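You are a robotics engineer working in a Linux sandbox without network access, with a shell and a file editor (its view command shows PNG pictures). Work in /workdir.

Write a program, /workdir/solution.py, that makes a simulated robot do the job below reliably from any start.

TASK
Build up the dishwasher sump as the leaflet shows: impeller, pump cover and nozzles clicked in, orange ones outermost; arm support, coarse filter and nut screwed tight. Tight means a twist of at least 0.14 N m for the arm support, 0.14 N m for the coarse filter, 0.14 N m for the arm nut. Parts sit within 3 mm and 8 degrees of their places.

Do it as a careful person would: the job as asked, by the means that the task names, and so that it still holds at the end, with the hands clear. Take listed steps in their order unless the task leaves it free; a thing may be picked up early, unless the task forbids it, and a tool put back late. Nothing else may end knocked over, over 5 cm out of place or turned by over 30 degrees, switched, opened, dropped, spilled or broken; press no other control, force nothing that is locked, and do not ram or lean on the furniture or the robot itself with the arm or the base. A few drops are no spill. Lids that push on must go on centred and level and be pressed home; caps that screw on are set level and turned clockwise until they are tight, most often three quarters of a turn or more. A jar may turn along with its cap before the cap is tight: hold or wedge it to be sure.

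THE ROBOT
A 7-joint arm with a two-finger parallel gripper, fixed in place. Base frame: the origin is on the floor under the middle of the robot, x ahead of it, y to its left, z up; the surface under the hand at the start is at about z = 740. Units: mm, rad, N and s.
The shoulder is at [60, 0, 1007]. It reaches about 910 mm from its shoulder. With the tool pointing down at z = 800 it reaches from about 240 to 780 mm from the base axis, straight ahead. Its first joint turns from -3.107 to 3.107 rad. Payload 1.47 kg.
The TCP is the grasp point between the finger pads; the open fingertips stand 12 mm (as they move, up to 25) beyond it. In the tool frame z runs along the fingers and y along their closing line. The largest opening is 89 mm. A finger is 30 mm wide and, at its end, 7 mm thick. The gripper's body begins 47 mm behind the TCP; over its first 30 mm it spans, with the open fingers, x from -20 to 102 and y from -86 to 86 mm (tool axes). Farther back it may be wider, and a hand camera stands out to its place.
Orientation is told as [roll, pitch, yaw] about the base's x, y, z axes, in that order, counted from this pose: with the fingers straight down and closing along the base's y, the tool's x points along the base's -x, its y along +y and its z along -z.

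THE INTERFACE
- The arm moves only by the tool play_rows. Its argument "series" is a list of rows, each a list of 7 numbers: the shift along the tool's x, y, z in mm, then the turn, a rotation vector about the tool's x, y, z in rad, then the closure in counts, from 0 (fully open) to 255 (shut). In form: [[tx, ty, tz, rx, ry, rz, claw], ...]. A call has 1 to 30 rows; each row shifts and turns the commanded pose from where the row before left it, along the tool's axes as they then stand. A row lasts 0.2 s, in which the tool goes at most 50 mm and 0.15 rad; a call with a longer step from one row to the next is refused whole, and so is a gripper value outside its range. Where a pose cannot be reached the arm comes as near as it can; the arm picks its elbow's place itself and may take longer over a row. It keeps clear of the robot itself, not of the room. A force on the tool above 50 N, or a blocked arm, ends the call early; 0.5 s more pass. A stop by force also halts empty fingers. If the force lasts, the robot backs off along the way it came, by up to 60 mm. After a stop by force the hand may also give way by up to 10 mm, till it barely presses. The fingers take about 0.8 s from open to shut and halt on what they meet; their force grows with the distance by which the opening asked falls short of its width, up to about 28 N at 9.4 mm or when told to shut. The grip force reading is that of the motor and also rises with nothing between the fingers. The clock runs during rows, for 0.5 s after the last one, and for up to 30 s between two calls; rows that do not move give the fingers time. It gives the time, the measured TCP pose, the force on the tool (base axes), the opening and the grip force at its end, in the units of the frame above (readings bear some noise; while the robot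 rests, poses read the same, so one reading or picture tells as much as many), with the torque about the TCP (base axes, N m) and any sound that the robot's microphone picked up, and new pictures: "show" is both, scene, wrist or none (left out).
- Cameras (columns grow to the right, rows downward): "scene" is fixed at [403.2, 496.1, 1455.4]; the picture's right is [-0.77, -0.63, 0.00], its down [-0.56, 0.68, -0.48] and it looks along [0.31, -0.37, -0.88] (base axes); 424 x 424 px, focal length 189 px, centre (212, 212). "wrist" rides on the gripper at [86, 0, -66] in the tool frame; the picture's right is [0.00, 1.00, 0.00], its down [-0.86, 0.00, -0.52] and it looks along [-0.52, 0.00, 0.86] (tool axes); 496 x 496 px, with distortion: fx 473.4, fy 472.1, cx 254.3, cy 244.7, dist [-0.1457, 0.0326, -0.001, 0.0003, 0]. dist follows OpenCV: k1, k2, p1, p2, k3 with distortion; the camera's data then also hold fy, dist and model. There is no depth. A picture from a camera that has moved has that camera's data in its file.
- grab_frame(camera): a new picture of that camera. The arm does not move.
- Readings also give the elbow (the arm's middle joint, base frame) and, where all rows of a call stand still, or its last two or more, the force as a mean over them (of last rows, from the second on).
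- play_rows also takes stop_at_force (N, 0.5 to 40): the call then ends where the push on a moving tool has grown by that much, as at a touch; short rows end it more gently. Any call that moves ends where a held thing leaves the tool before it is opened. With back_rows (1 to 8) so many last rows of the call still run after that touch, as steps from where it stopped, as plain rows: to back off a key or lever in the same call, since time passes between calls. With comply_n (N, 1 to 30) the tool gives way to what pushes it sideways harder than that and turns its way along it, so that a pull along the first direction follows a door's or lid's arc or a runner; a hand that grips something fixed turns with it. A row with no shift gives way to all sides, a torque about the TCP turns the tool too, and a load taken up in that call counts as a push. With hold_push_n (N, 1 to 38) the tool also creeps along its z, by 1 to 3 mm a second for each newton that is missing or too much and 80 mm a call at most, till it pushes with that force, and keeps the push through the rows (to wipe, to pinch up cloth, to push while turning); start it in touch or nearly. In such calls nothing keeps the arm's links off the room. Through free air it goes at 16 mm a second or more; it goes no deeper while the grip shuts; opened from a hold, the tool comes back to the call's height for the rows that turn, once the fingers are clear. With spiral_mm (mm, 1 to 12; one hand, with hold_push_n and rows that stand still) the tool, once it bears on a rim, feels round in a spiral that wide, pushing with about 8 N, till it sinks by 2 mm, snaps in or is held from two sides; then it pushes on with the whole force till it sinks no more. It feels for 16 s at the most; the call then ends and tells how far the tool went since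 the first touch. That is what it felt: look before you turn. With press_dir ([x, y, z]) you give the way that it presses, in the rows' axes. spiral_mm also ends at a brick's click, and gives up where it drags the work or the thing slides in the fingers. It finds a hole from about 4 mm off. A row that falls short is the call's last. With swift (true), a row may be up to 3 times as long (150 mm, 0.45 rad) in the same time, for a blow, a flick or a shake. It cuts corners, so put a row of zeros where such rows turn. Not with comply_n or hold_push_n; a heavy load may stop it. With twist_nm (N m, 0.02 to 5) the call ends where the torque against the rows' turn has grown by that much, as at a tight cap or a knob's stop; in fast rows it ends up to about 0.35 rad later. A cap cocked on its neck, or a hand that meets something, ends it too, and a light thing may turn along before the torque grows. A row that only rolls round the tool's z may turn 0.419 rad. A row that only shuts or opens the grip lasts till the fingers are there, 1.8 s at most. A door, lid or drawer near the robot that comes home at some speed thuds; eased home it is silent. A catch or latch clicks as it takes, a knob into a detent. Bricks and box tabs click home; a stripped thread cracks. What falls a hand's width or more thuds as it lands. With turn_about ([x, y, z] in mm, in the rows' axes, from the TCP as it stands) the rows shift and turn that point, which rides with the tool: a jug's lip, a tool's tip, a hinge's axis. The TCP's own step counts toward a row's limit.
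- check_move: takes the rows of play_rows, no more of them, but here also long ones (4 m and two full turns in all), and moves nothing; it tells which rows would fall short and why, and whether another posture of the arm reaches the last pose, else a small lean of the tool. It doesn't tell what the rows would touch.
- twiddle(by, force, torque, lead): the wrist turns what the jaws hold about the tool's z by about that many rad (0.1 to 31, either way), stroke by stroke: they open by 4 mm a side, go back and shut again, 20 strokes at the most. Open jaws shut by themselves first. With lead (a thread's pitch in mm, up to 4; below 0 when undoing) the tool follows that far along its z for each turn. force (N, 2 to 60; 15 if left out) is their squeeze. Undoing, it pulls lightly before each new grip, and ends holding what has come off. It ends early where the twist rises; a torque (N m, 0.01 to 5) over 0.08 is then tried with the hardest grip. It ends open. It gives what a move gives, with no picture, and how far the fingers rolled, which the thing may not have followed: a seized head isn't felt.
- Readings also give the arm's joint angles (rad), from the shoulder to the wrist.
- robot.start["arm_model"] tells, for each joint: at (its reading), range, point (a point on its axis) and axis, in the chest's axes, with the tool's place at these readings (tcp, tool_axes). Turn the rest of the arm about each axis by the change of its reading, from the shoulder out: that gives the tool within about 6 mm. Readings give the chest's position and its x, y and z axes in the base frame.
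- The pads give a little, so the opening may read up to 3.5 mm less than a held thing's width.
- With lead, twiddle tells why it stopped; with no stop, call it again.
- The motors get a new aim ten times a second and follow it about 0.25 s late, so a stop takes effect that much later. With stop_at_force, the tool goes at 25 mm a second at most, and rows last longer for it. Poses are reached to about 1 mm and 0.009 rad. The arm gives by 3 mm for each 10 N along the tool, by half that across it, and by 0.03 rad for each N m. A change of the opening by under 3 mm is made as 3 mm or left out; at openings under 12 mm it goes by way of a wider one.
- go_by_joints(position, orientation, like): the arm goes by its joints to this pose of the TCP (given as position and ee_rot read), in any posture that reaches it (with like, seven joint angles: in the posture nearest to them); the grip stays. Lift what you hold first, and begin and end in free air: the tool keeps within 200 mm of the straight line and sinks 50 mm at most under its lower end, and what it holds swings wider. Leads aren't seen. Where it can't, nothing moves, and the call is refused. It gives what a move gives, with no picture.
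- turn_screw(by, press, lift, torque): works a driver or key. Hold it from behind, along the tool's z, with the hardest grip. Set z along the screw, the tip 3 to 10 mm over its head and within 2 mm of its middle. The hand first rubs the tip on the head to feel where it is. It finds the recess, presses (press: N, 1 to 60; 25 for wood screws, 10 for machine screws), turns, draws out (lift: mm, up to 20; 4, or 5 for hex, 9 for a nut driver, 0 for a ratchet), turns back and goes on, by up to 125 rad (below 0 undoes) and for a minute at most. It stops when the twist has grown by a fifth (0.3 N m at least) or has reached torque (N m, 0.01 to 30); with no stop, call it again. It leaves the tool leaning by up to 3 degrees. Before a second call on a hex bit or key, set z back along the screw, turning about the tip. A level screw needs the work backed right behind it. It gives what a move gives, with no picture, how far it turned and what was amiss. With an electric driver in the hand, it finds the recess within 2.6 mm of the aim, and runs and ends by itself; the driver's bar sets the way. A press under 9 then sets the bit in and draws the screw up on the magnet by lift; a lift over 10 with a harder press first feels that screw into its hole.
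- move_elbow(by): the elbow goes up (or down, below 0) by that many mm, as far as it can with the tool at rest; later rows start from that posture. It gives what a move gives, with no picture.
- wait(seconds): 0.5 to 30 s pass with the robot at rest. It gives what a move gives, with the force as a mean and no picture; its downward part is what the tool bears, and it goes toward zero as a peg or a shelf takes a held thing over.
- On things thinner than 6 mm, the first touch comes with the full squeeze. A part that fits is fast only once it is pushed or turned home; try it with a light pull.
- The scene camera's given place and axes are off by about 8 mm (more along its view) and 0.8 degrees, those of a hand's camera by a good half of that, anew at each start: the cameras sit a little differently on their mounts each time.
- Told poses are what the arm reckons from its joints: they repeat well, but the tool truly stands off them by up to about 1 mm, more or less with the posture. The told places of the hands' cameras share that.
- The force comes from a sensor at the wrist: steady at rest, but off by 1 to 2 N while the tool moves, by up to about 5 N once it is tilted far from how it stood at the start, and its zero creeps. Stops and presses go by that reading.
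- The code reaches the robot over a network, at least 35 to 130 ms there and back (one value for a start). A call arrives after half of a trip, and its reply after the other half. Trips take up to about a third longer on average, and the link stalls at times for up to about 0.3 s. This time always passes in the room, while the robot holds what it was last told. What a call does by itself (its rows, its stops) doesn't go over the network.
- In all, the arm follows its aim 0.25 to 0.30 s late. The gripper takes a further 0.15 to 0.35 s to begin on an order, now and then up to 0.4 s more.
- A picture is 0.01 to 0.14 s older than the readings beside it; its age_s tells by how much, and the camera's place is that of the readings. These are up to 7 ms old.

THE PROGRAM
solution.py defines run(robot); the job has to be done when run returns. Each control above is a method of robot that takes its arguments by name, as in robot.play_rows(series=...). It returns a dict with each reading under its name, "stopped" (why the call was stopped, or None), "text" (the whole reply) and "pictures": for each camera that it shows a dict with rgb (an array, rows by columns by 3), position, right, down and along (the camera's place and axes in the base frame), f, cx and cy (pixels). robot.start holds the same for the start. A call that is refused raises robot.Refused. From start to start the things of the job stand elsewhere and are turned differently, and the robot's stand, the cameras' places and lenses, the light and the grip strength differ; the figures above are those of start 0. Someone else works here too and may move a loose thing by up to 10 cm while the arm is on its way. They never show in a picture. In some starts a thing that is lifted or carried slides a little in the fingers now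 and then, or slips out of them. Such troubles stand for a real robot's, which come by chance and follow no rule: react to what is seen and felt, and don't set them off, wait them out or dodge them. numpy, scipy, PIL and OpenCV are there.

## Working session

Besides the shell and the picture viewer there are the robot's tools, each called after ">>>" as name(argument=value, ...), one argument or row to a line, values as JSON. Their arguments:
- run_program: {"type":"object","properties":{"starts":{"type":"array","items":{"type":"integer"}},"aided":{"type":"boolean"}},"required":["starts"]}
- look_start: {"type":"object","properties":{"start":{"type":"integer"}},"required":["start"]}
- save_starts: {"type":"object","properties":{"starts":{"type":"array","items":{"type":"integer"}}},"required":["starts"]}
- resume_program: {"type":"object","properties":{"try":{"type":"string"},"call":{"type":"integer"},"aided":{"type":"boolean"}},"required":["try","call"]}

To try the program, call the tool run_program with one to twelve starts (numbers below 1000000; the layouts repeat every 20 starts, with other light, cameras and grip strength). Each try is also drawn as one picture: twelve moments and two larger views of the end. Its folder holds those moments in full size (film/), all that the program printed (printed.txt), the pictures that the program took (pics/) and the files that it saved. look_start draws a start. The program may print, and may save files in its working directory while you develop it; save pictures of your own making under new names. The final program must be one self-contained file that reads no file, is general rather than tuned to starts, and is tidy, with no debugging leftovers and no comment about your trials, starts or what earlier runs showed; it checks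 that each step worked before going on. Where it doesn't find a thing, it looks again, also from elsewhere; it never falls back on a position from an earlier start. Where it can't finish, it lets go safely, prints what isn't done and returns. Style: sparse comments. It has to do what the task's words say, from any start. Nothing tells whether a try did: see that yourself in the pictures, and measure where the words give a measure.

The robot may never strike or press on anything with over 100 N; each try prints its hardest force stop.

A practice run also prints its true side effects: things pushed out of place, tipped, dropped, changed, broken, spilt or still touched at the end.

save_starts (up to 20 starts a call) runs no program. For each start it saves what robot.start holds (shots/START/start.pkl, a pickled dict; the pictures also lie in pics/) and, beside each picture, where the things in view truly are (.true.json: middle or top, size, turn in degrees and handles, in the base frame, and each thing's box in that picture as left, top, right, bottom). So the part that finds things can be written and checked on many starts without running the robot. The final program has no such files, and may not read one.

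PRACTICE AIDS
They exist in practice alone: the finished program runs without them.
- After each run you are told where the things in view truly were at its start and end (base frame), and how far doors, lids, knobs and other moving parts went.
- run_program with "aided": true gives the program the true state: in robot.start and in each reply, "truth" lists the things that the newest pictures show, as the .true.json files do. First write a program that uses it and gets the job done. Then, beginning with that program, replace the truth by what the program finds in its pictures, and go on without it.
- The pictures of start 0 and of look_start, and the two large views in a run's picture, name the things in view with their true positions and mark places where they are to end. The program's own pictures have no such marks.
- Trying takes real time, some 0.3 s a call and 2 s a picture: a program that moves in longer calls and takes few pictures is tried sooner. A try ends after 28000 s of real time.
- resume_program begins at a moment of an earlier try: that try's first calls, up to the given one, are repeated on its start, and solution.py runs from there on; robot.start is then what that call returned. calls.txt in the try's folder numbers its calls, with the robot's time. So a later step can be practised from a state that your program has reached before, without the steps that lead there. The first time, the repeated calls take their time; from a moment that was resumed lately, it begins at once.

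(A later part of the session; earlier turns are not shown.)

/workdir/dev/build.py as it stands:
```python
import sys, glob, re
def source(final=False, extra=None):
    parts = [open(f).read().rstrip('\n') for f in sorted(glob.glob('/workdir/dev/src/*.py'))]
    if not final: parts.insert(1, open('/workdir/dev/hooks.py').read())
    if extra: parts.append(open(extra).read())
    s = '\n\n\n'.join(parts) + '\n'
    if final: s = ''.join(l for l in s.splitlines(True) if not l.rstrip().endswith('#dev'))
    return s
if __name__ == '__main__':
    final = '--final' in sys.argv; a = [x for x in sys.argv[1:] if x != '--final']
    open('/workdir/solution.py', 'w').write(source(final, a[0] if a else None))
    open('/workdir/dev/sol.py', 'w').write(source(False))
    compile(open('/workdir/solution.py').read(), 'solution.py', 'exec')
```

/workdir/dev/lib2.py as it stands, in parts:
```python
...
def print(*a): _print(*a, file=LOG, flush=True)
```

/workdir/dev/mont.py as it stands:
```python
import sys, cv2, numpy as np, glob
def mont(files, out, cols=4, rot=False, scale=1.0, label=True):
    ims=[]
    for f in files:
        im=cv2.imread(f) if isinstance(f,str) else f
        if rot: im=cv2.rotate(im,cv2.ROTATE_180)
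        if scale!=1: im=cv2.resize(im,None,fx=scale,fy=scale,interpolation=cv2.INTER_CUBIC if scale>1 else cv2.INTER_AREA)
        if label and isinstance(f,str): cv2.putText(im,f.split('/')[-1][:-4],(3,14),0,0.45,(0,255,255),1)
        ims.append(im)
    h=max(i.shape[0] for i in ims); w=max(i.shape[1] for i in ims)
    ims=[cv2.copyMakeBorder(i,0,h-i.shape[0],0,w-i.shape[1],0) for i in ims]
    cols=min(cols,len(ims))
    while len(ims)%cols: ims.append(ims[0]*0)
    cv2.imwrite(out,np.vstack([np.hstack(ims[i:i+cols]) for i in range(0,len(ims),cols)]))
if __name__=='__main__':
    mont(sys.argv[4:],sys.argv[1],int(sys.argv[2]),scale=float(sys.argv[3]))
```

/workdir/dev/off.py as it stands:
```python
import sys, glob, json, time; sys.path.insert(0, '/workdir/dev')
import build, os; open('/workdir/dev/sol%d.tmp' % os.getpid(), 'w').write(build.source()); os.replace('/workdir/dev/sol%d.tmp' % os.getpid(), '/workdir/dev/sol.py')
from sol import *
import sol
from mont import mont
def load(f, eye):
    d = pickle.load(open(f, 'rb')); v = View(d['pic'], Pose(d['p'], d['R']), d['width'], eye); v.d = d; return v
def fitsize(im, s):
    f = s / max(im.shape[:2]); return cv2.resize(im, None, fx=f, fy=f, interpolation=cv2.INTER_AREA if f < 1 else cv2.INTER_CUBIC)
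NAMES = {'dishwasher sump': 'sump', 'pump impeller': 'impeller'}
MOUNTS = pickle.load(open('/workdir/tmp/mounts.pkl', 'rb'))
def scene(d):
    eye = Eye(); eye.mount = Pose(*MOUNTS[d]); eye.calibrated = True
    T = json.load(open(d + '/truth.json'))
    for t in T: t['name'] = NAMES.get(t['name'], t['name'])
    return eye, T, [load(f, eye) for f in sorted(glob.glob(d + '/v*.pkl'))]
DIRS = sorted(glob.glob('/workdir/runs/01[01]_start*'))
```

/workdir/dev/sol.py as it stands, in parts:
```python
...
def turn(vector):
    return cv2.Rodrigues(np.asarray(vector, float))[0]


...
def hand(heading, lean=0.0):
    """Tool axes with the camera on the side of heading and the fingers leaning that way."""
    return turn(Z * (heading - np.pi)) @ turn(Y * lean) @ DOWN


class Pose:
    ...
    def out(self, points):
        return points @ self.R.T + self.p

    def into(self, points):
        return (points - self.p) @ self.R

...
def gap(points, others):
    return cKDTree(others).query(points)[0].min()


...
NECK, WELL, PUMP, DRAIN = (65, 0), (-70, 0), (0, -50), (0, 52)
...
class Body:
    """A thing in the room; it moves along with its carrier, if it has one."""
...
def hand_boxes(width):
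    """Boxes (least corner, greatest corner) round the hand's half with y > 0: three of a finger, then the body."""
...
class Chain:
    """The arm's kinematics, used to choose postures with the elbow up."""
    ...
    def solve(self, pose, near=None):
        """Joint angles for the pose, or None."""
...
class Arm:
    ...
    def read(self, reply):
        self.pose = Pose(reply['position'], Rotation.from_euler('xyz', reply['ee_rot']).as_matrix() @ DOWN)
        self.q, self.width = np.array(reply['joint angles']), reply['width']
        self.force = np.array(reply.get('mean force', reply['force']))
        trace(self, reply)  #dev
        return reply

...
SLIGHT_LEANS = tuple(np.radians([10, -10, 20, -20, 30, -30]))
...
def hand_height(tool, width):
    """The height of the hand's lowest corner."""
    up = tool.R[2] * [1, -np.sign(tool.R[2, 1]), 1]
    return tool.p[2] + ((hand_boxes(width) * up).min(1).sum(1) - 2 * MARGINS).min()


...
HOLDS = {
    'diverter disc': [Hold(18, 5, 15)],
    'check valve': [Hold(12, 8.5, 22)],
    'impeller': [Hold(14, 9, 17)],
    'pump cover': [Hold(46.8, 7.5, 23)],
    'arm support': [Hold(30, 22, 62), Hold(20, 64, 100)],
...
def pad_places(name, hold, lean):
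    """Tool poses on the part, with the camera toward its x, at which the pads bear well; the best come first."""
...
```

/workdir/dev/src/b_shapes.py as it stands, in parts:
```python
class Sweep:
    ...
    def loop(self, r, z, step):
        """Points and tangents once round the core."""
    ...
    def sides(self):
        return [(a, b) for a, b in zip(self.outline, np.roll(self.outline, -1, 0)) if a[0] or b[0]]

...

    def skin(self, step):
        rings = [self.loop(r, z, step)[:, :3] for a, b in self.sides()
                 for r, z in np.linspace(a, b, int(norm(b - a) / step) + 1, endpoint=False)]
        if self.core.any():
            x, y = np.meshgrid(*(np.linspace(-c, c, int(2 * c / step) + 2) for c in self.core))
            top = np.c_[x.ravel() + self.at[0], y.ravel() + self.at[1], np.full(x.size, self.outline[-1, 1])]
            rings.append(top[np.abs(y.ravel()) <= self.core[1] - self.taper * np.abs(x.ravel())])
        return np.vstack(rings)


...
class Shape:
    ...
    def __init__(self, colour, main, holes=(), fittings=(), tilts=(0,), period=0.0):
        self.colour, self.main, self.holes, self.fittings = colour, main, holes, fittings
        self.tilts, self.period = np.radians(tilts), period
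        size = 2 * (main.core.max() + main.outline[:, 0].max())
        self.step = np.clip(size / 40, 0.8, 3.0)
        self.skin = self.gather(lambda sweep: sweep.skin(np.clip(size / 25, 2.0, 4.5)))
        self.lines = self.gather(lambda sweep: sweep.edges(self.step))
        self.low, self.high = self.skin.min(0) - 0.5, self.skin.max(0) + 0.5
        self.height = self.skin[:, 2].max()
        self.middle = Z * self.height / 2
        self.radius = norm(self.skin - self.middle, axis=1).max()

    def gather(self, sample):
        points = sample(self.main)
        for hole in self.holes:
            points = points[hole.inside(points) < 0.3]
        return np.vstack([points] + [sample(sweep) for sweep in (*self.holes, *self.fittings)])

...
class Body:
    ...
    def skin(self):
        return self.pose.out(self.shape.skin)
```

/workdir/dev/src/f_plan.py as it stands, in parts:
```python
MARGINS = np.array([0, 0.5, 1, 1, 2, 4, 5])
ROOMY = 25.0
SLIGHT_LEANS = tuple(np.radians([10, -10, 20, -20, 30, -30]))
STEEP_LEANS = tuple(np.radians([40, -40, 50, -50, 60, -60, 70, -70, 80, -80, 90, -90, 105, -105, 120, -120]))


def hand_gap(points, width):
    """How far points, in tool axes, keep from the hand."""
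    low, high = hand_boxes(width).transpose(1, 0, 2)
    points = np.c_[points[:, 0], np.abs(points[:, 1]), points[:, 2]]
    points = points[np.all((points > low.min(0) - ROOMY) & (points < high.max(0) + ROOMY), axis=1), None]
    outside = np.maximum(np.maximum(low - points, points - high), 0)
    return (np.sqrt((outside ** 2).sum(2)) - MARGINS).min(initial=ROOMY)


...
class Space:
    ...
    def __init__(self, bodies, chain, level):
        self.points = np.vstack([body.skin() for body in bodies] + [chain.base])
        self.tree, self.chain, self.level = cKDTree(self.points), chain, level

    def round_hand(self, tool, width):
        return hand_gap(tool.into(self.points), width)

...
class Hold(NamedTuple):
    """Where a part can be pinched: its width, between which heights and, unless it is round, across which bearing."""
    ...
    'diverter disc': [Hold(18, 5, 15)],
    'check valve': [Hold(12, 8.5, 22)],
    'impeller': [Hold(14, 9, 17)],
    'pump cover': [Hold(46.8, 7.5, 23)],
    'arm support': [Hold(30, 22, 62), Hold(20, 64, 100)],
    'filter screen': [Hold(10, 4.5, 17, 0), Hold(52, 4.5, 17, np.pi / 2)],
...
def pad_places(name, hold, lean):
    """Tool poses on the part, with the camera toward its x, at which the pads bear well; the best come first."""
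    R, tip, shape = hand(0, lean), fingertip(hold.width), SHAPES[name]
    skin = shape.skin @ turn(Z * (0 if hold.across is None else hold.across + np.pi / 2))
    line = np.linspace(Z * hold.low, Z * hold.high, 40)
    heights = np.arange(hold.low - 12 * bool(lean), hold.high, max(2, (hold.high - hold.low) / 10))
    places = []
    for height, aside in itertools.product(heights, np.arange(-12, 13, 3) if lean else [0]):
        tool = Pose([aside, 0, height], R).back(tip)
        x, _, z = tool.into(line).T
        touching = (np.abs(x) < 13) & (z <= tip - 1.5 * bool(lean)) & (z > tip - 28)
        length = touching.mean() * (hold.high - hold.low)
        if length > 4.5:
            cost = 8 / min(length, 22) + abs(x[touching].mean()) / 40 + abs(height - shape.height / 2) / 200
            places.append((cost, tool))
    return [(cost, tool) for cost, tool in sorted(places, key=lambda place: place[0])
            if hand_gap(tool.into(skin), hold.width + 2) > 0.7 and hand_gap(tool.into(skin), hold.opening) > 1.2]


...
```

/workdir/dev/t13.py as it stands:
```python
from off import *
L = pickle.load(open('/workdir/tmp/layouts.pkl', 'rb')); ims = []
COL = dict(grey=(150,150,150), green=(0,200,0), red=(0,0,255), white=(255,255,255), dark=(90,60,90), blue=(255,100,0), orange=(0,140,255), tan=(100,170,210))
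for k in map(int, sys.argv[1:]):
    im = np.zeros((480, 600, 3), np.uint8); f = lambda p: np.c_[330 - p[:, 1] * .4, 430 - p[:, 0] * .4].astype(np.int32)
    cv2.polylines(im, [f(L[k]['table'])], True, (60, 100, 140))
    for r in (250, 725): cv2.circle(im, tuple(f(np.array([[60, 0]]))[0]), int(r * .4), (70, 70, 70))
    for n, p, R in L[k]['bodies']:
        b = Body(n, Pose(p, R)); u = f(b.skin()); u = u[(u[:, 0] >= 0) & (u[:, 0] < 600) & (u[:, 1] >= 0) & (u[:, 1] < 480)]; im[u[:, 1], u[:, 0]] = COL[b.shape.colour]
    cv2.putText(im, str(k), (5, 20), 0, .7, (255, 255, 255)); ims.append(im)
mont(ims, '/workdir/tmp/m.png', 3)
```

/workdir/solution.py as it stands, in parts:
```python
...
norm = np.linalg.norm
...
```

View /workdir/tmp/m.png

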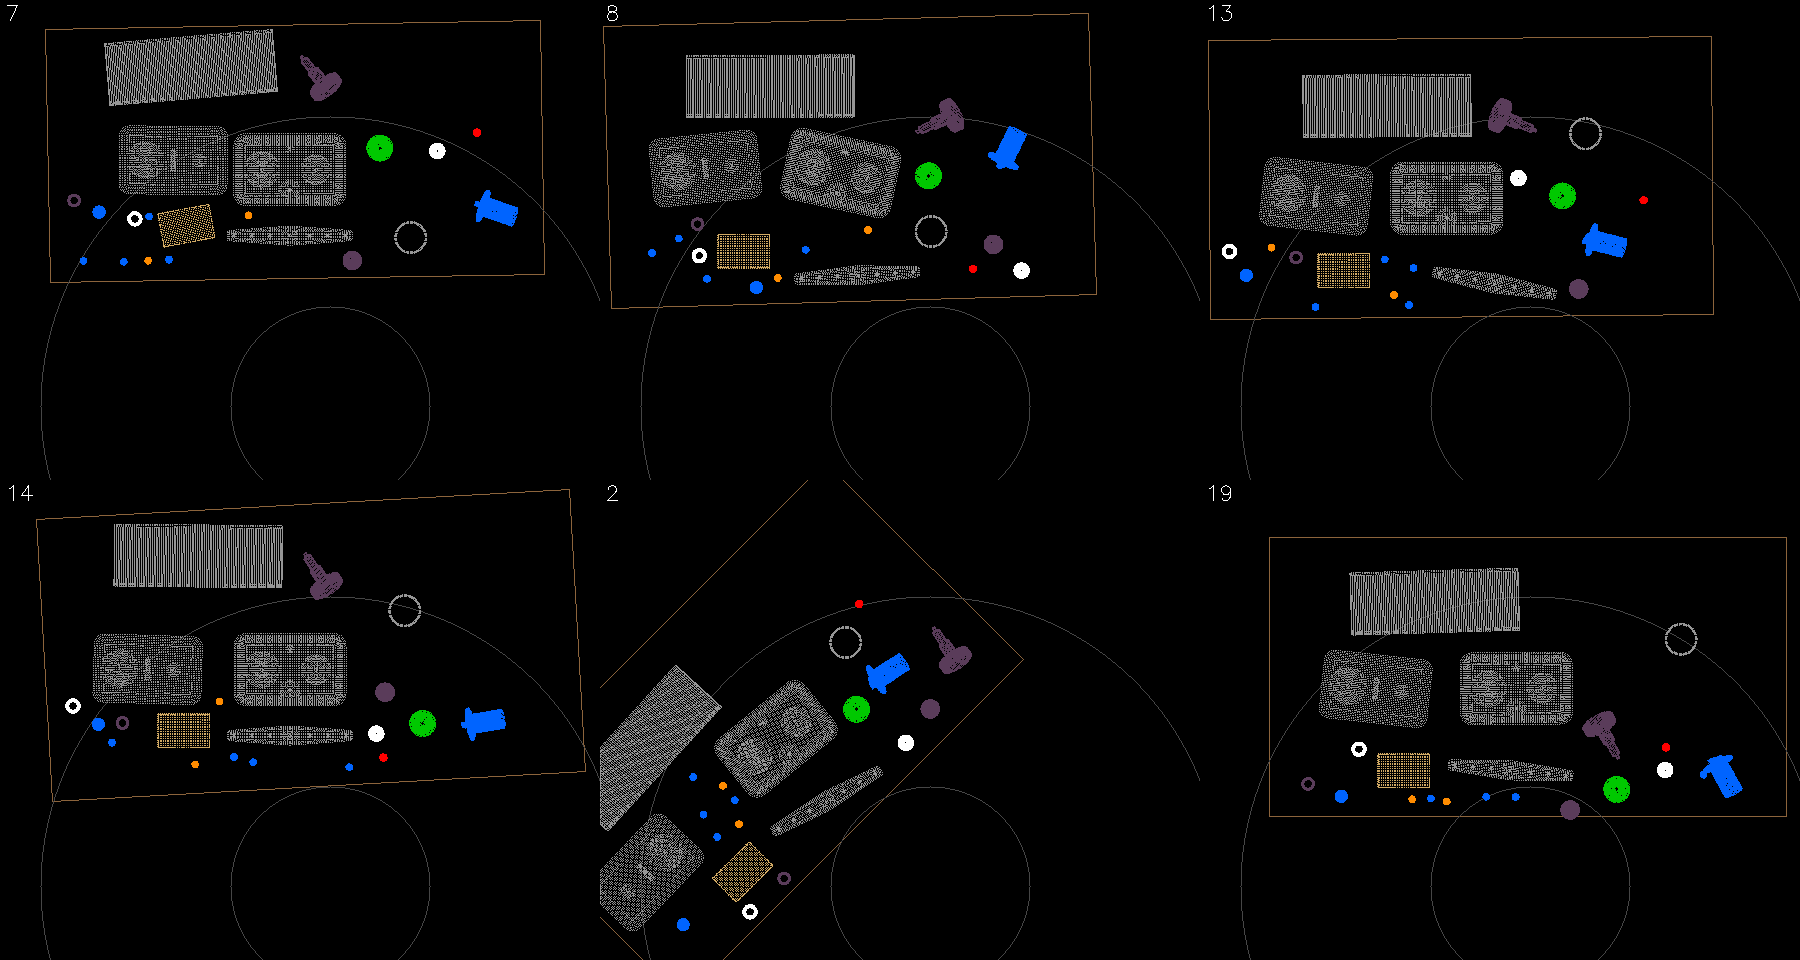

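```bash
cd /workdir; python3 - <<'E'
p='dev/src/b_shapes.py'; s=open(p).read()
s=s.replace('''    def skin(self, step):
        rings = [self.loop(r, z, step)[:, :3] for a, b in self.sides()
''','''    def skin(self, step, caps=True):
        rings = [self.loop(r, z, step)[:, :3] for a, b in self.sides() if caps or a[0] == b[0]
''')
s=s.replace("self.skin = self.gather(lambda sweep: sweep.skin(np.clip(size / 25, 2.0, 4.5)))","self.skin = self.gather(lambda sweep: sweep.skin(np.clip(size / 25, 2.0, 4.5), sweep not in holes))")
open(p,'w').write(s)
p='dev/src/f_plan.py'; s=open(p).read()
s=s.replace("[Hold(30, 22, 62), Hold(20, 64, 100)]","[Hold(30, 22, 62), Hold(20, 64, 100), Hold(84, 1, 17)]")
s=s.replace("STEEP_LEANS = tuple(np.radians([40, -40, 50, -50, 60, -60, 70, -70, 80, -80, 90, -90, 105, -105, 120, -120]))","STEEP_LEANS = tuple(np.radians(np.outer([40, 50, 60, 70, 80, 90, 105, 120, 135, 150], [1, -1]).ravel()))")
s=s.replace("SLIGHT_LEANS = tuple(np.radians([10, -10, 20, -20, 30, -30]))","SLIGHT_LEANS = tuple(np.radians(np.outer([10, 20, 30], [1, -1]).ravel()))")
s=s.replace("max(2, (hold.high - hold.low) / 10))","max(1, (hold.high - hold.low) / 10))")
s=s.replace("if length > 4.5:","if length > min(4.5, 0.45 * (hold.high - hold.low)):")
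s=s.replace("np.arange(-12, 13, 3) if lean else [0]","np.arange(-12, 13, 2) if lean else [0]")
s=s.replace('''    return [(cost, tool) for cost, tool in sorted(places, key=lambda place: place[0])
            if hand_gap(tool.into(skin), hold.width + 2) > 0.7 and hand_gap(tool.into(skin), hold.opening) > 1.2]''','''    return [(cost, tool) for cost, tool in sorted(places, key=lambda place: place[0])
            if hand_gap(tool.into(skin), hold.width + 2, 2) > 0.7 and hand_gap(tool.into(skin), hold.opening, 2) > 1.2]''')
s=s.replace('''def hand_gap(points, width):
    """How far points, in tool axes, keep from the hand."""
    low, high = hand_boxes(width).transpose(1, 0, 2)
    points = np.c_[points[:, 0], np.abs(points[:, 1]), points[:, 2]]
    points = points[np.all((points > low.min(0) - ROOMY) & (points < high.max(0) + ROOMY), axis=1), None]
    outside = np.maximum(np.maximum(low - points, points - high), 0)
    return (np.sqrt((outside ** 2).sum(2)) - MARGINS).min(initial=ROOMY)
''','''def hand_gap(points, width, most=ROOMY):
    """How far points, in tool axes, keep from the hand."""
    x, y, z = points[:, 0], np.abs(points[:, 1]), points[:, 2]
    for (low, high), margin in zip(hand_boxes(width), MARGINS):
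        a, b = low - margin - most, high + margin + most
        near = (x > a[0]) & (x < b[0]) & (y > a[1]) & (y < b[1]) & (z > a[2]) & (z < b[2])
        if near.any():
            close = np.c_[x[near], y[near], z[near]]
            most = min(most, norm(close - np.clip(close, low, high), axis=1).min() - margin)
    return most
''')
s=s.replace("return hand_gap(tool.into(self.points), width)","return hand_gap((tool.R.T @ self.columns).T - tool.p @ tool.R, width)")
s=s.replace("self.tree, self.chain, self.level = cKDTree(self.points), chain, level","self.columns, self.tree = self.points.T.copy(), cKDTree(self.points)\n        self.chain, self.level = chain, level")
open(p,'w').write(s)
E
cd dev; export OMP_NUM_THREADS=1 OPENBLAS_NUM_THREADS=1; (timeout 280 python3 t12.py 0 1 2 3 4 > ../tmp/a.txt 2>&1 & timeout 280 python3 t12.py 7 8 9 13 14 > ../tmp/b.txt 2>&1; wait); cat ../tmp/a.txt ../tmp/b.txt
```

```text
0 diverter disc FAIL r=692 23s; check valve [r275 w12 l-10 t10 c1.3 ->r462 tilt0] [r462 w12 l0 t0 c0.9 ->r462 tilt0] [r462 w12 l0 t0 c0.9 ->r462 tilt0] [r462 w12 l0 t0 c0.9 ->r462 tilt0] 206s; arm support [r550 w30 l80 t34 c1.3 ->r562 tilt0] 4s; coarse filter [r386 w11 l60 t24 c1.7 ->r490 tilt0] 3s; spray arm [r340 w48 l60 t60 c3.6 ->r558 tilt0] 1s; arm nut [r775 w31 l20 t20 c1.8 ->r506 tilt0] 4s
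7 diverter disc FAIL r=657 27s; check valve [r776 w12 l20 t20 c1.3 ->r522 tilt0] [r522 w12 l0 t0 c0.9 ->r522 tilt0] [r522 w12 l0 t0 c0.9 ->r522 tilt0] [r522 w12 l0 t0 c0.9 ->r522 tilt0] 215s; arm support [r833 w84 l120 t29 c2.7 ->r572 tilt111] [r614 w30 l80 t34 c1.1 ->r643 tilt0] 6s; filter screen [r729 w52 l10 t10 c1.8] 1s; coarse filter [r641 w11 l60 t18 c1.6 ->r490 tilt0] 3s; spray arm [r438 w48 l0 t0 c3.2] 0s; thrust washer FAIL r=820 3s; arm nut [r754 w31 l20 t20 c1.8 ->r474 tilt0] 3s
```

```bash
cd /workdir/dev; export OMP_NUM_THREADS=1 OPENBLAS_NUM_THREADS=1; python3 - <<'E'
from off import *
sump=Body('sump',Pose([0,0,0]))
for name,at,z in (('diverter disc',NECK,36.2),('check valve',DRAIN,34.2)):
    hold=HOLDS[name][0]; pl=pad_places(name,hold,0); print(name,[(round(c,2),t.p) for c,t in pl[:3]])
    for a in range(0,180,45):
        tool=Pose([*at,z],turn(Z*np.radians(a)))@pl[0][1]
        P=tool.into(sump.skin()); print(a,hand_gap(P,hold.width+8), end=' ')
        d=[hand_gap(p[None],hold.width+8) for p in P[norm(P,axis=1)<60]]; print(tool.out(P[norm(P,axis=1)<60][np.argmin(d)]))
hold=HOLDS['thrust washer'][0]
for l in SLIGHT_LEANS: print(np.degrees(l),[(round(c,2),round(hand_height(t,32),1)) for c,t in pad_places('thrust washer',hold,l)][-4:])
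E
```

```text
diverter disc [(np.float64(0.82), array([ 0.,  0., 30.])), (np.float64(0.9), array([ 0.,  0., 31.])), (np.float64(1.0), array([ 0.,  0., 32.]))]
0 0.0 [ 51.54 -19.93  42.  ]
45 0.0 [ 64.98 -19.93  42.  ]
90 0.0 [ 47.06 -11.07  42.  ]
135 0.0 [ 60.5  -19.93  42.  ]
check valve [(np.float64(0.61), array([ 0.  ,  0.  , 33.42])), (np.float64(0.67), array([ 0.  ,  0.  , 34.77])), (np.float64(0.74), array([ 0.  ,  0.  , 36.12]))]
0 0.6272125315138481 [11.37 67.48 42.  ]
45 0.6272125315138481 [-2.31 71.32 42.  ]
90 0.6272125315138481 [15.78 63.64 42.  ]
135 0.6272125315138481 [ 2.31 71.32 42.  ]
10.0 [(np.float64(2.91), np.float64(-1.8)), (np.float64(2.92), np.float64(-2.8)), (np.float64(2.99), np.float64(-0.8)), (np.float64(3.06), np.float64(-3.8))]
-10.0 [(np.float64(2.91), np.float64(-1.8)), (np.float64(2.92), np.float64(-2.8)), (np.float64(2.99), np.float64(-0.8)), (np.float64(3.06), np.float64(-3.8))]
20.0 [(np.float64(2.73), np.float64(-3.3)), (np.float64(2.8), np.float64(-2.3)), (np.float64(3.03), np.float64(2.7)), (np.float64(3.03), np.float64(-5.3))]
-20.0 [(np.float64(2.73), np.float64(-3.3)), (np.float64(2.8), np.float64(-2.3)), (np.float64(3.03), np.float64(2.7)), (np.float64(3.03), np.float64(-5.3))]
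29.999999999999996 [(np.float64(2.79), np.float64(0.3)), (np.float64(2.86), np.float64(-0.7)), (np.float64(2.94), np.float64(-14.7)), (np.float64(2.95), np.float64(-7.7))]
-29.999999999999996 [(np.float64(2.79), np.float64(0.3)), (np.float64(2.86), np.float64(-0.7)), (np.float64(2.94), np.float64(-14.7)), (np.float64(2.95), np.float64(-7.7))]
```

```bash
cd /workdir/dev; export OMP_NUM_THREADS=1 OPENBLAS_NUM_THREADS=1; sed -i 's/points = points\[hole.inside(points) < 0.3\]/points = points[hole.inside(points) < -0.3]/' src/b_shapes.py; sed -i 's/Hold(12, 8.5, 22)/Hold(12, 11, 22)/' src/f_plan.py; python3 - <<'E'
from off import *
hold=HOLDS['thrust washer'][0]
chain = Chain(pickle.load(open(f'/workdir/shots/7/start.pkl', 'rb')))
for l in np.radians([20,30,40,50]):
    print(np.degrees(l),[(round(float(c),2),round(float(hand_height(t,32)),1)) for c,t in pad_places('thrust washer',hold,l) if hand_height(t,32)>1.5][:4])
    for r in (700,720,740,760,780,800,820,840,860,880):
        q=chain.solve(Pose([60+r,0,765],hand(0,l))); print(r, None if q is None else q[3].round(2), end='; ')
    print()
for r in (680,700,710,720,730):
    q=chain.solve(Pose([60+r,0,765],hand(0,0))); print(r, None if q is None else q[3].round(2), end='; ')
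E
```

```text
20.0 [(2.37, 1.7), (2.71, 1.7), (3.03, 2.7)]
700 1.55; 720 1.43; 740 1.3; 760 1.14; 780 0.94; 800 0.61; 820 None; 840 None; 860 None; 880 None; 
29.999999999999996 []
700 1.71; 720 1.61; 740 1.49; 760 1.37; 780 1.23; 800 1.06; 820 0.83; 840 None; 860 None; 880 None; 
40.0 []
700 1.82; 720 1.72; 740 1.62; 760 1.51; 780 1.38; 800 1.25; 820 1.08; 840 0.87; 860 None; 880 None; 
50.0 []
700 1.87; 720 1.78; 740 1.68; 760 1.57; 780 1.46; 800 1.34; 820 1.19; 840 1.02; 860 0.77; 880 None; 
680 1.15; 700 0.96; 710 0.83; 720 0.64; 730 None; 
```

```bash
cd /workdir/dev; export OMP_NUM_THREADS=1 OPENBLAS_NUM_THREADS=1; python3 - <<'E'
from off import *
L = pickle.load(open('/workdir/tmp/layouts.pkl', 'rb'))
for k in range(20):
    B=[Body(n,Pose(p,R)) for n,p,R in L[k]['bodies']]; s=''
    for b in B:
        if b.name in HOLDS:
            g=min((gap(b.skin()[::3]*[1,1,0],o.skin()*[1,1,0]),o.name) for o in B if o is not b and norm(o.middle-b.middle)<o.shape.radius+b.shape.radius+60) if any(o is not b and norm(o.middle-b.middle)<o.shape.radius+b.shape.radius+60 for o in B) else (99,'')
            if g[0]<20: s+=' %s-%s %.0f;'%(b.name,g[1],g[0])
    print(k,s)
E
python3 t13.py 0 1 9 17 4 6
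```

```text
0 
1 
2 
3 
4 
5  orange nozzle-nozzle holder 4;
6  blue nozzle-nozzle holder 13;
7  filter screen-sump 16; bearing ring-blue nozzle 10; orange nozzle-sump 16; blue nozzle-bearing ring 10;
8 
9  orange nozzle-nozzle holder 12; blue nozzle-nozzle holder 11; blue nozzle-nozzle holder 14;
10 
11  blue nozzle-nozzle holder 17;
12  spray arm-sump 17;
13 
14 
15  blue nozzle-nozzle holder 8;
16  orange nozzle-sump 19; blue nozzle-nozzle holder 20;
17 
18  orange nozzle-nozzle holder 19;
19  coarse filter-blue nozzle 0; blue nozzle-nozzle holder 19; blue nozzle-coarse filter 0;
```

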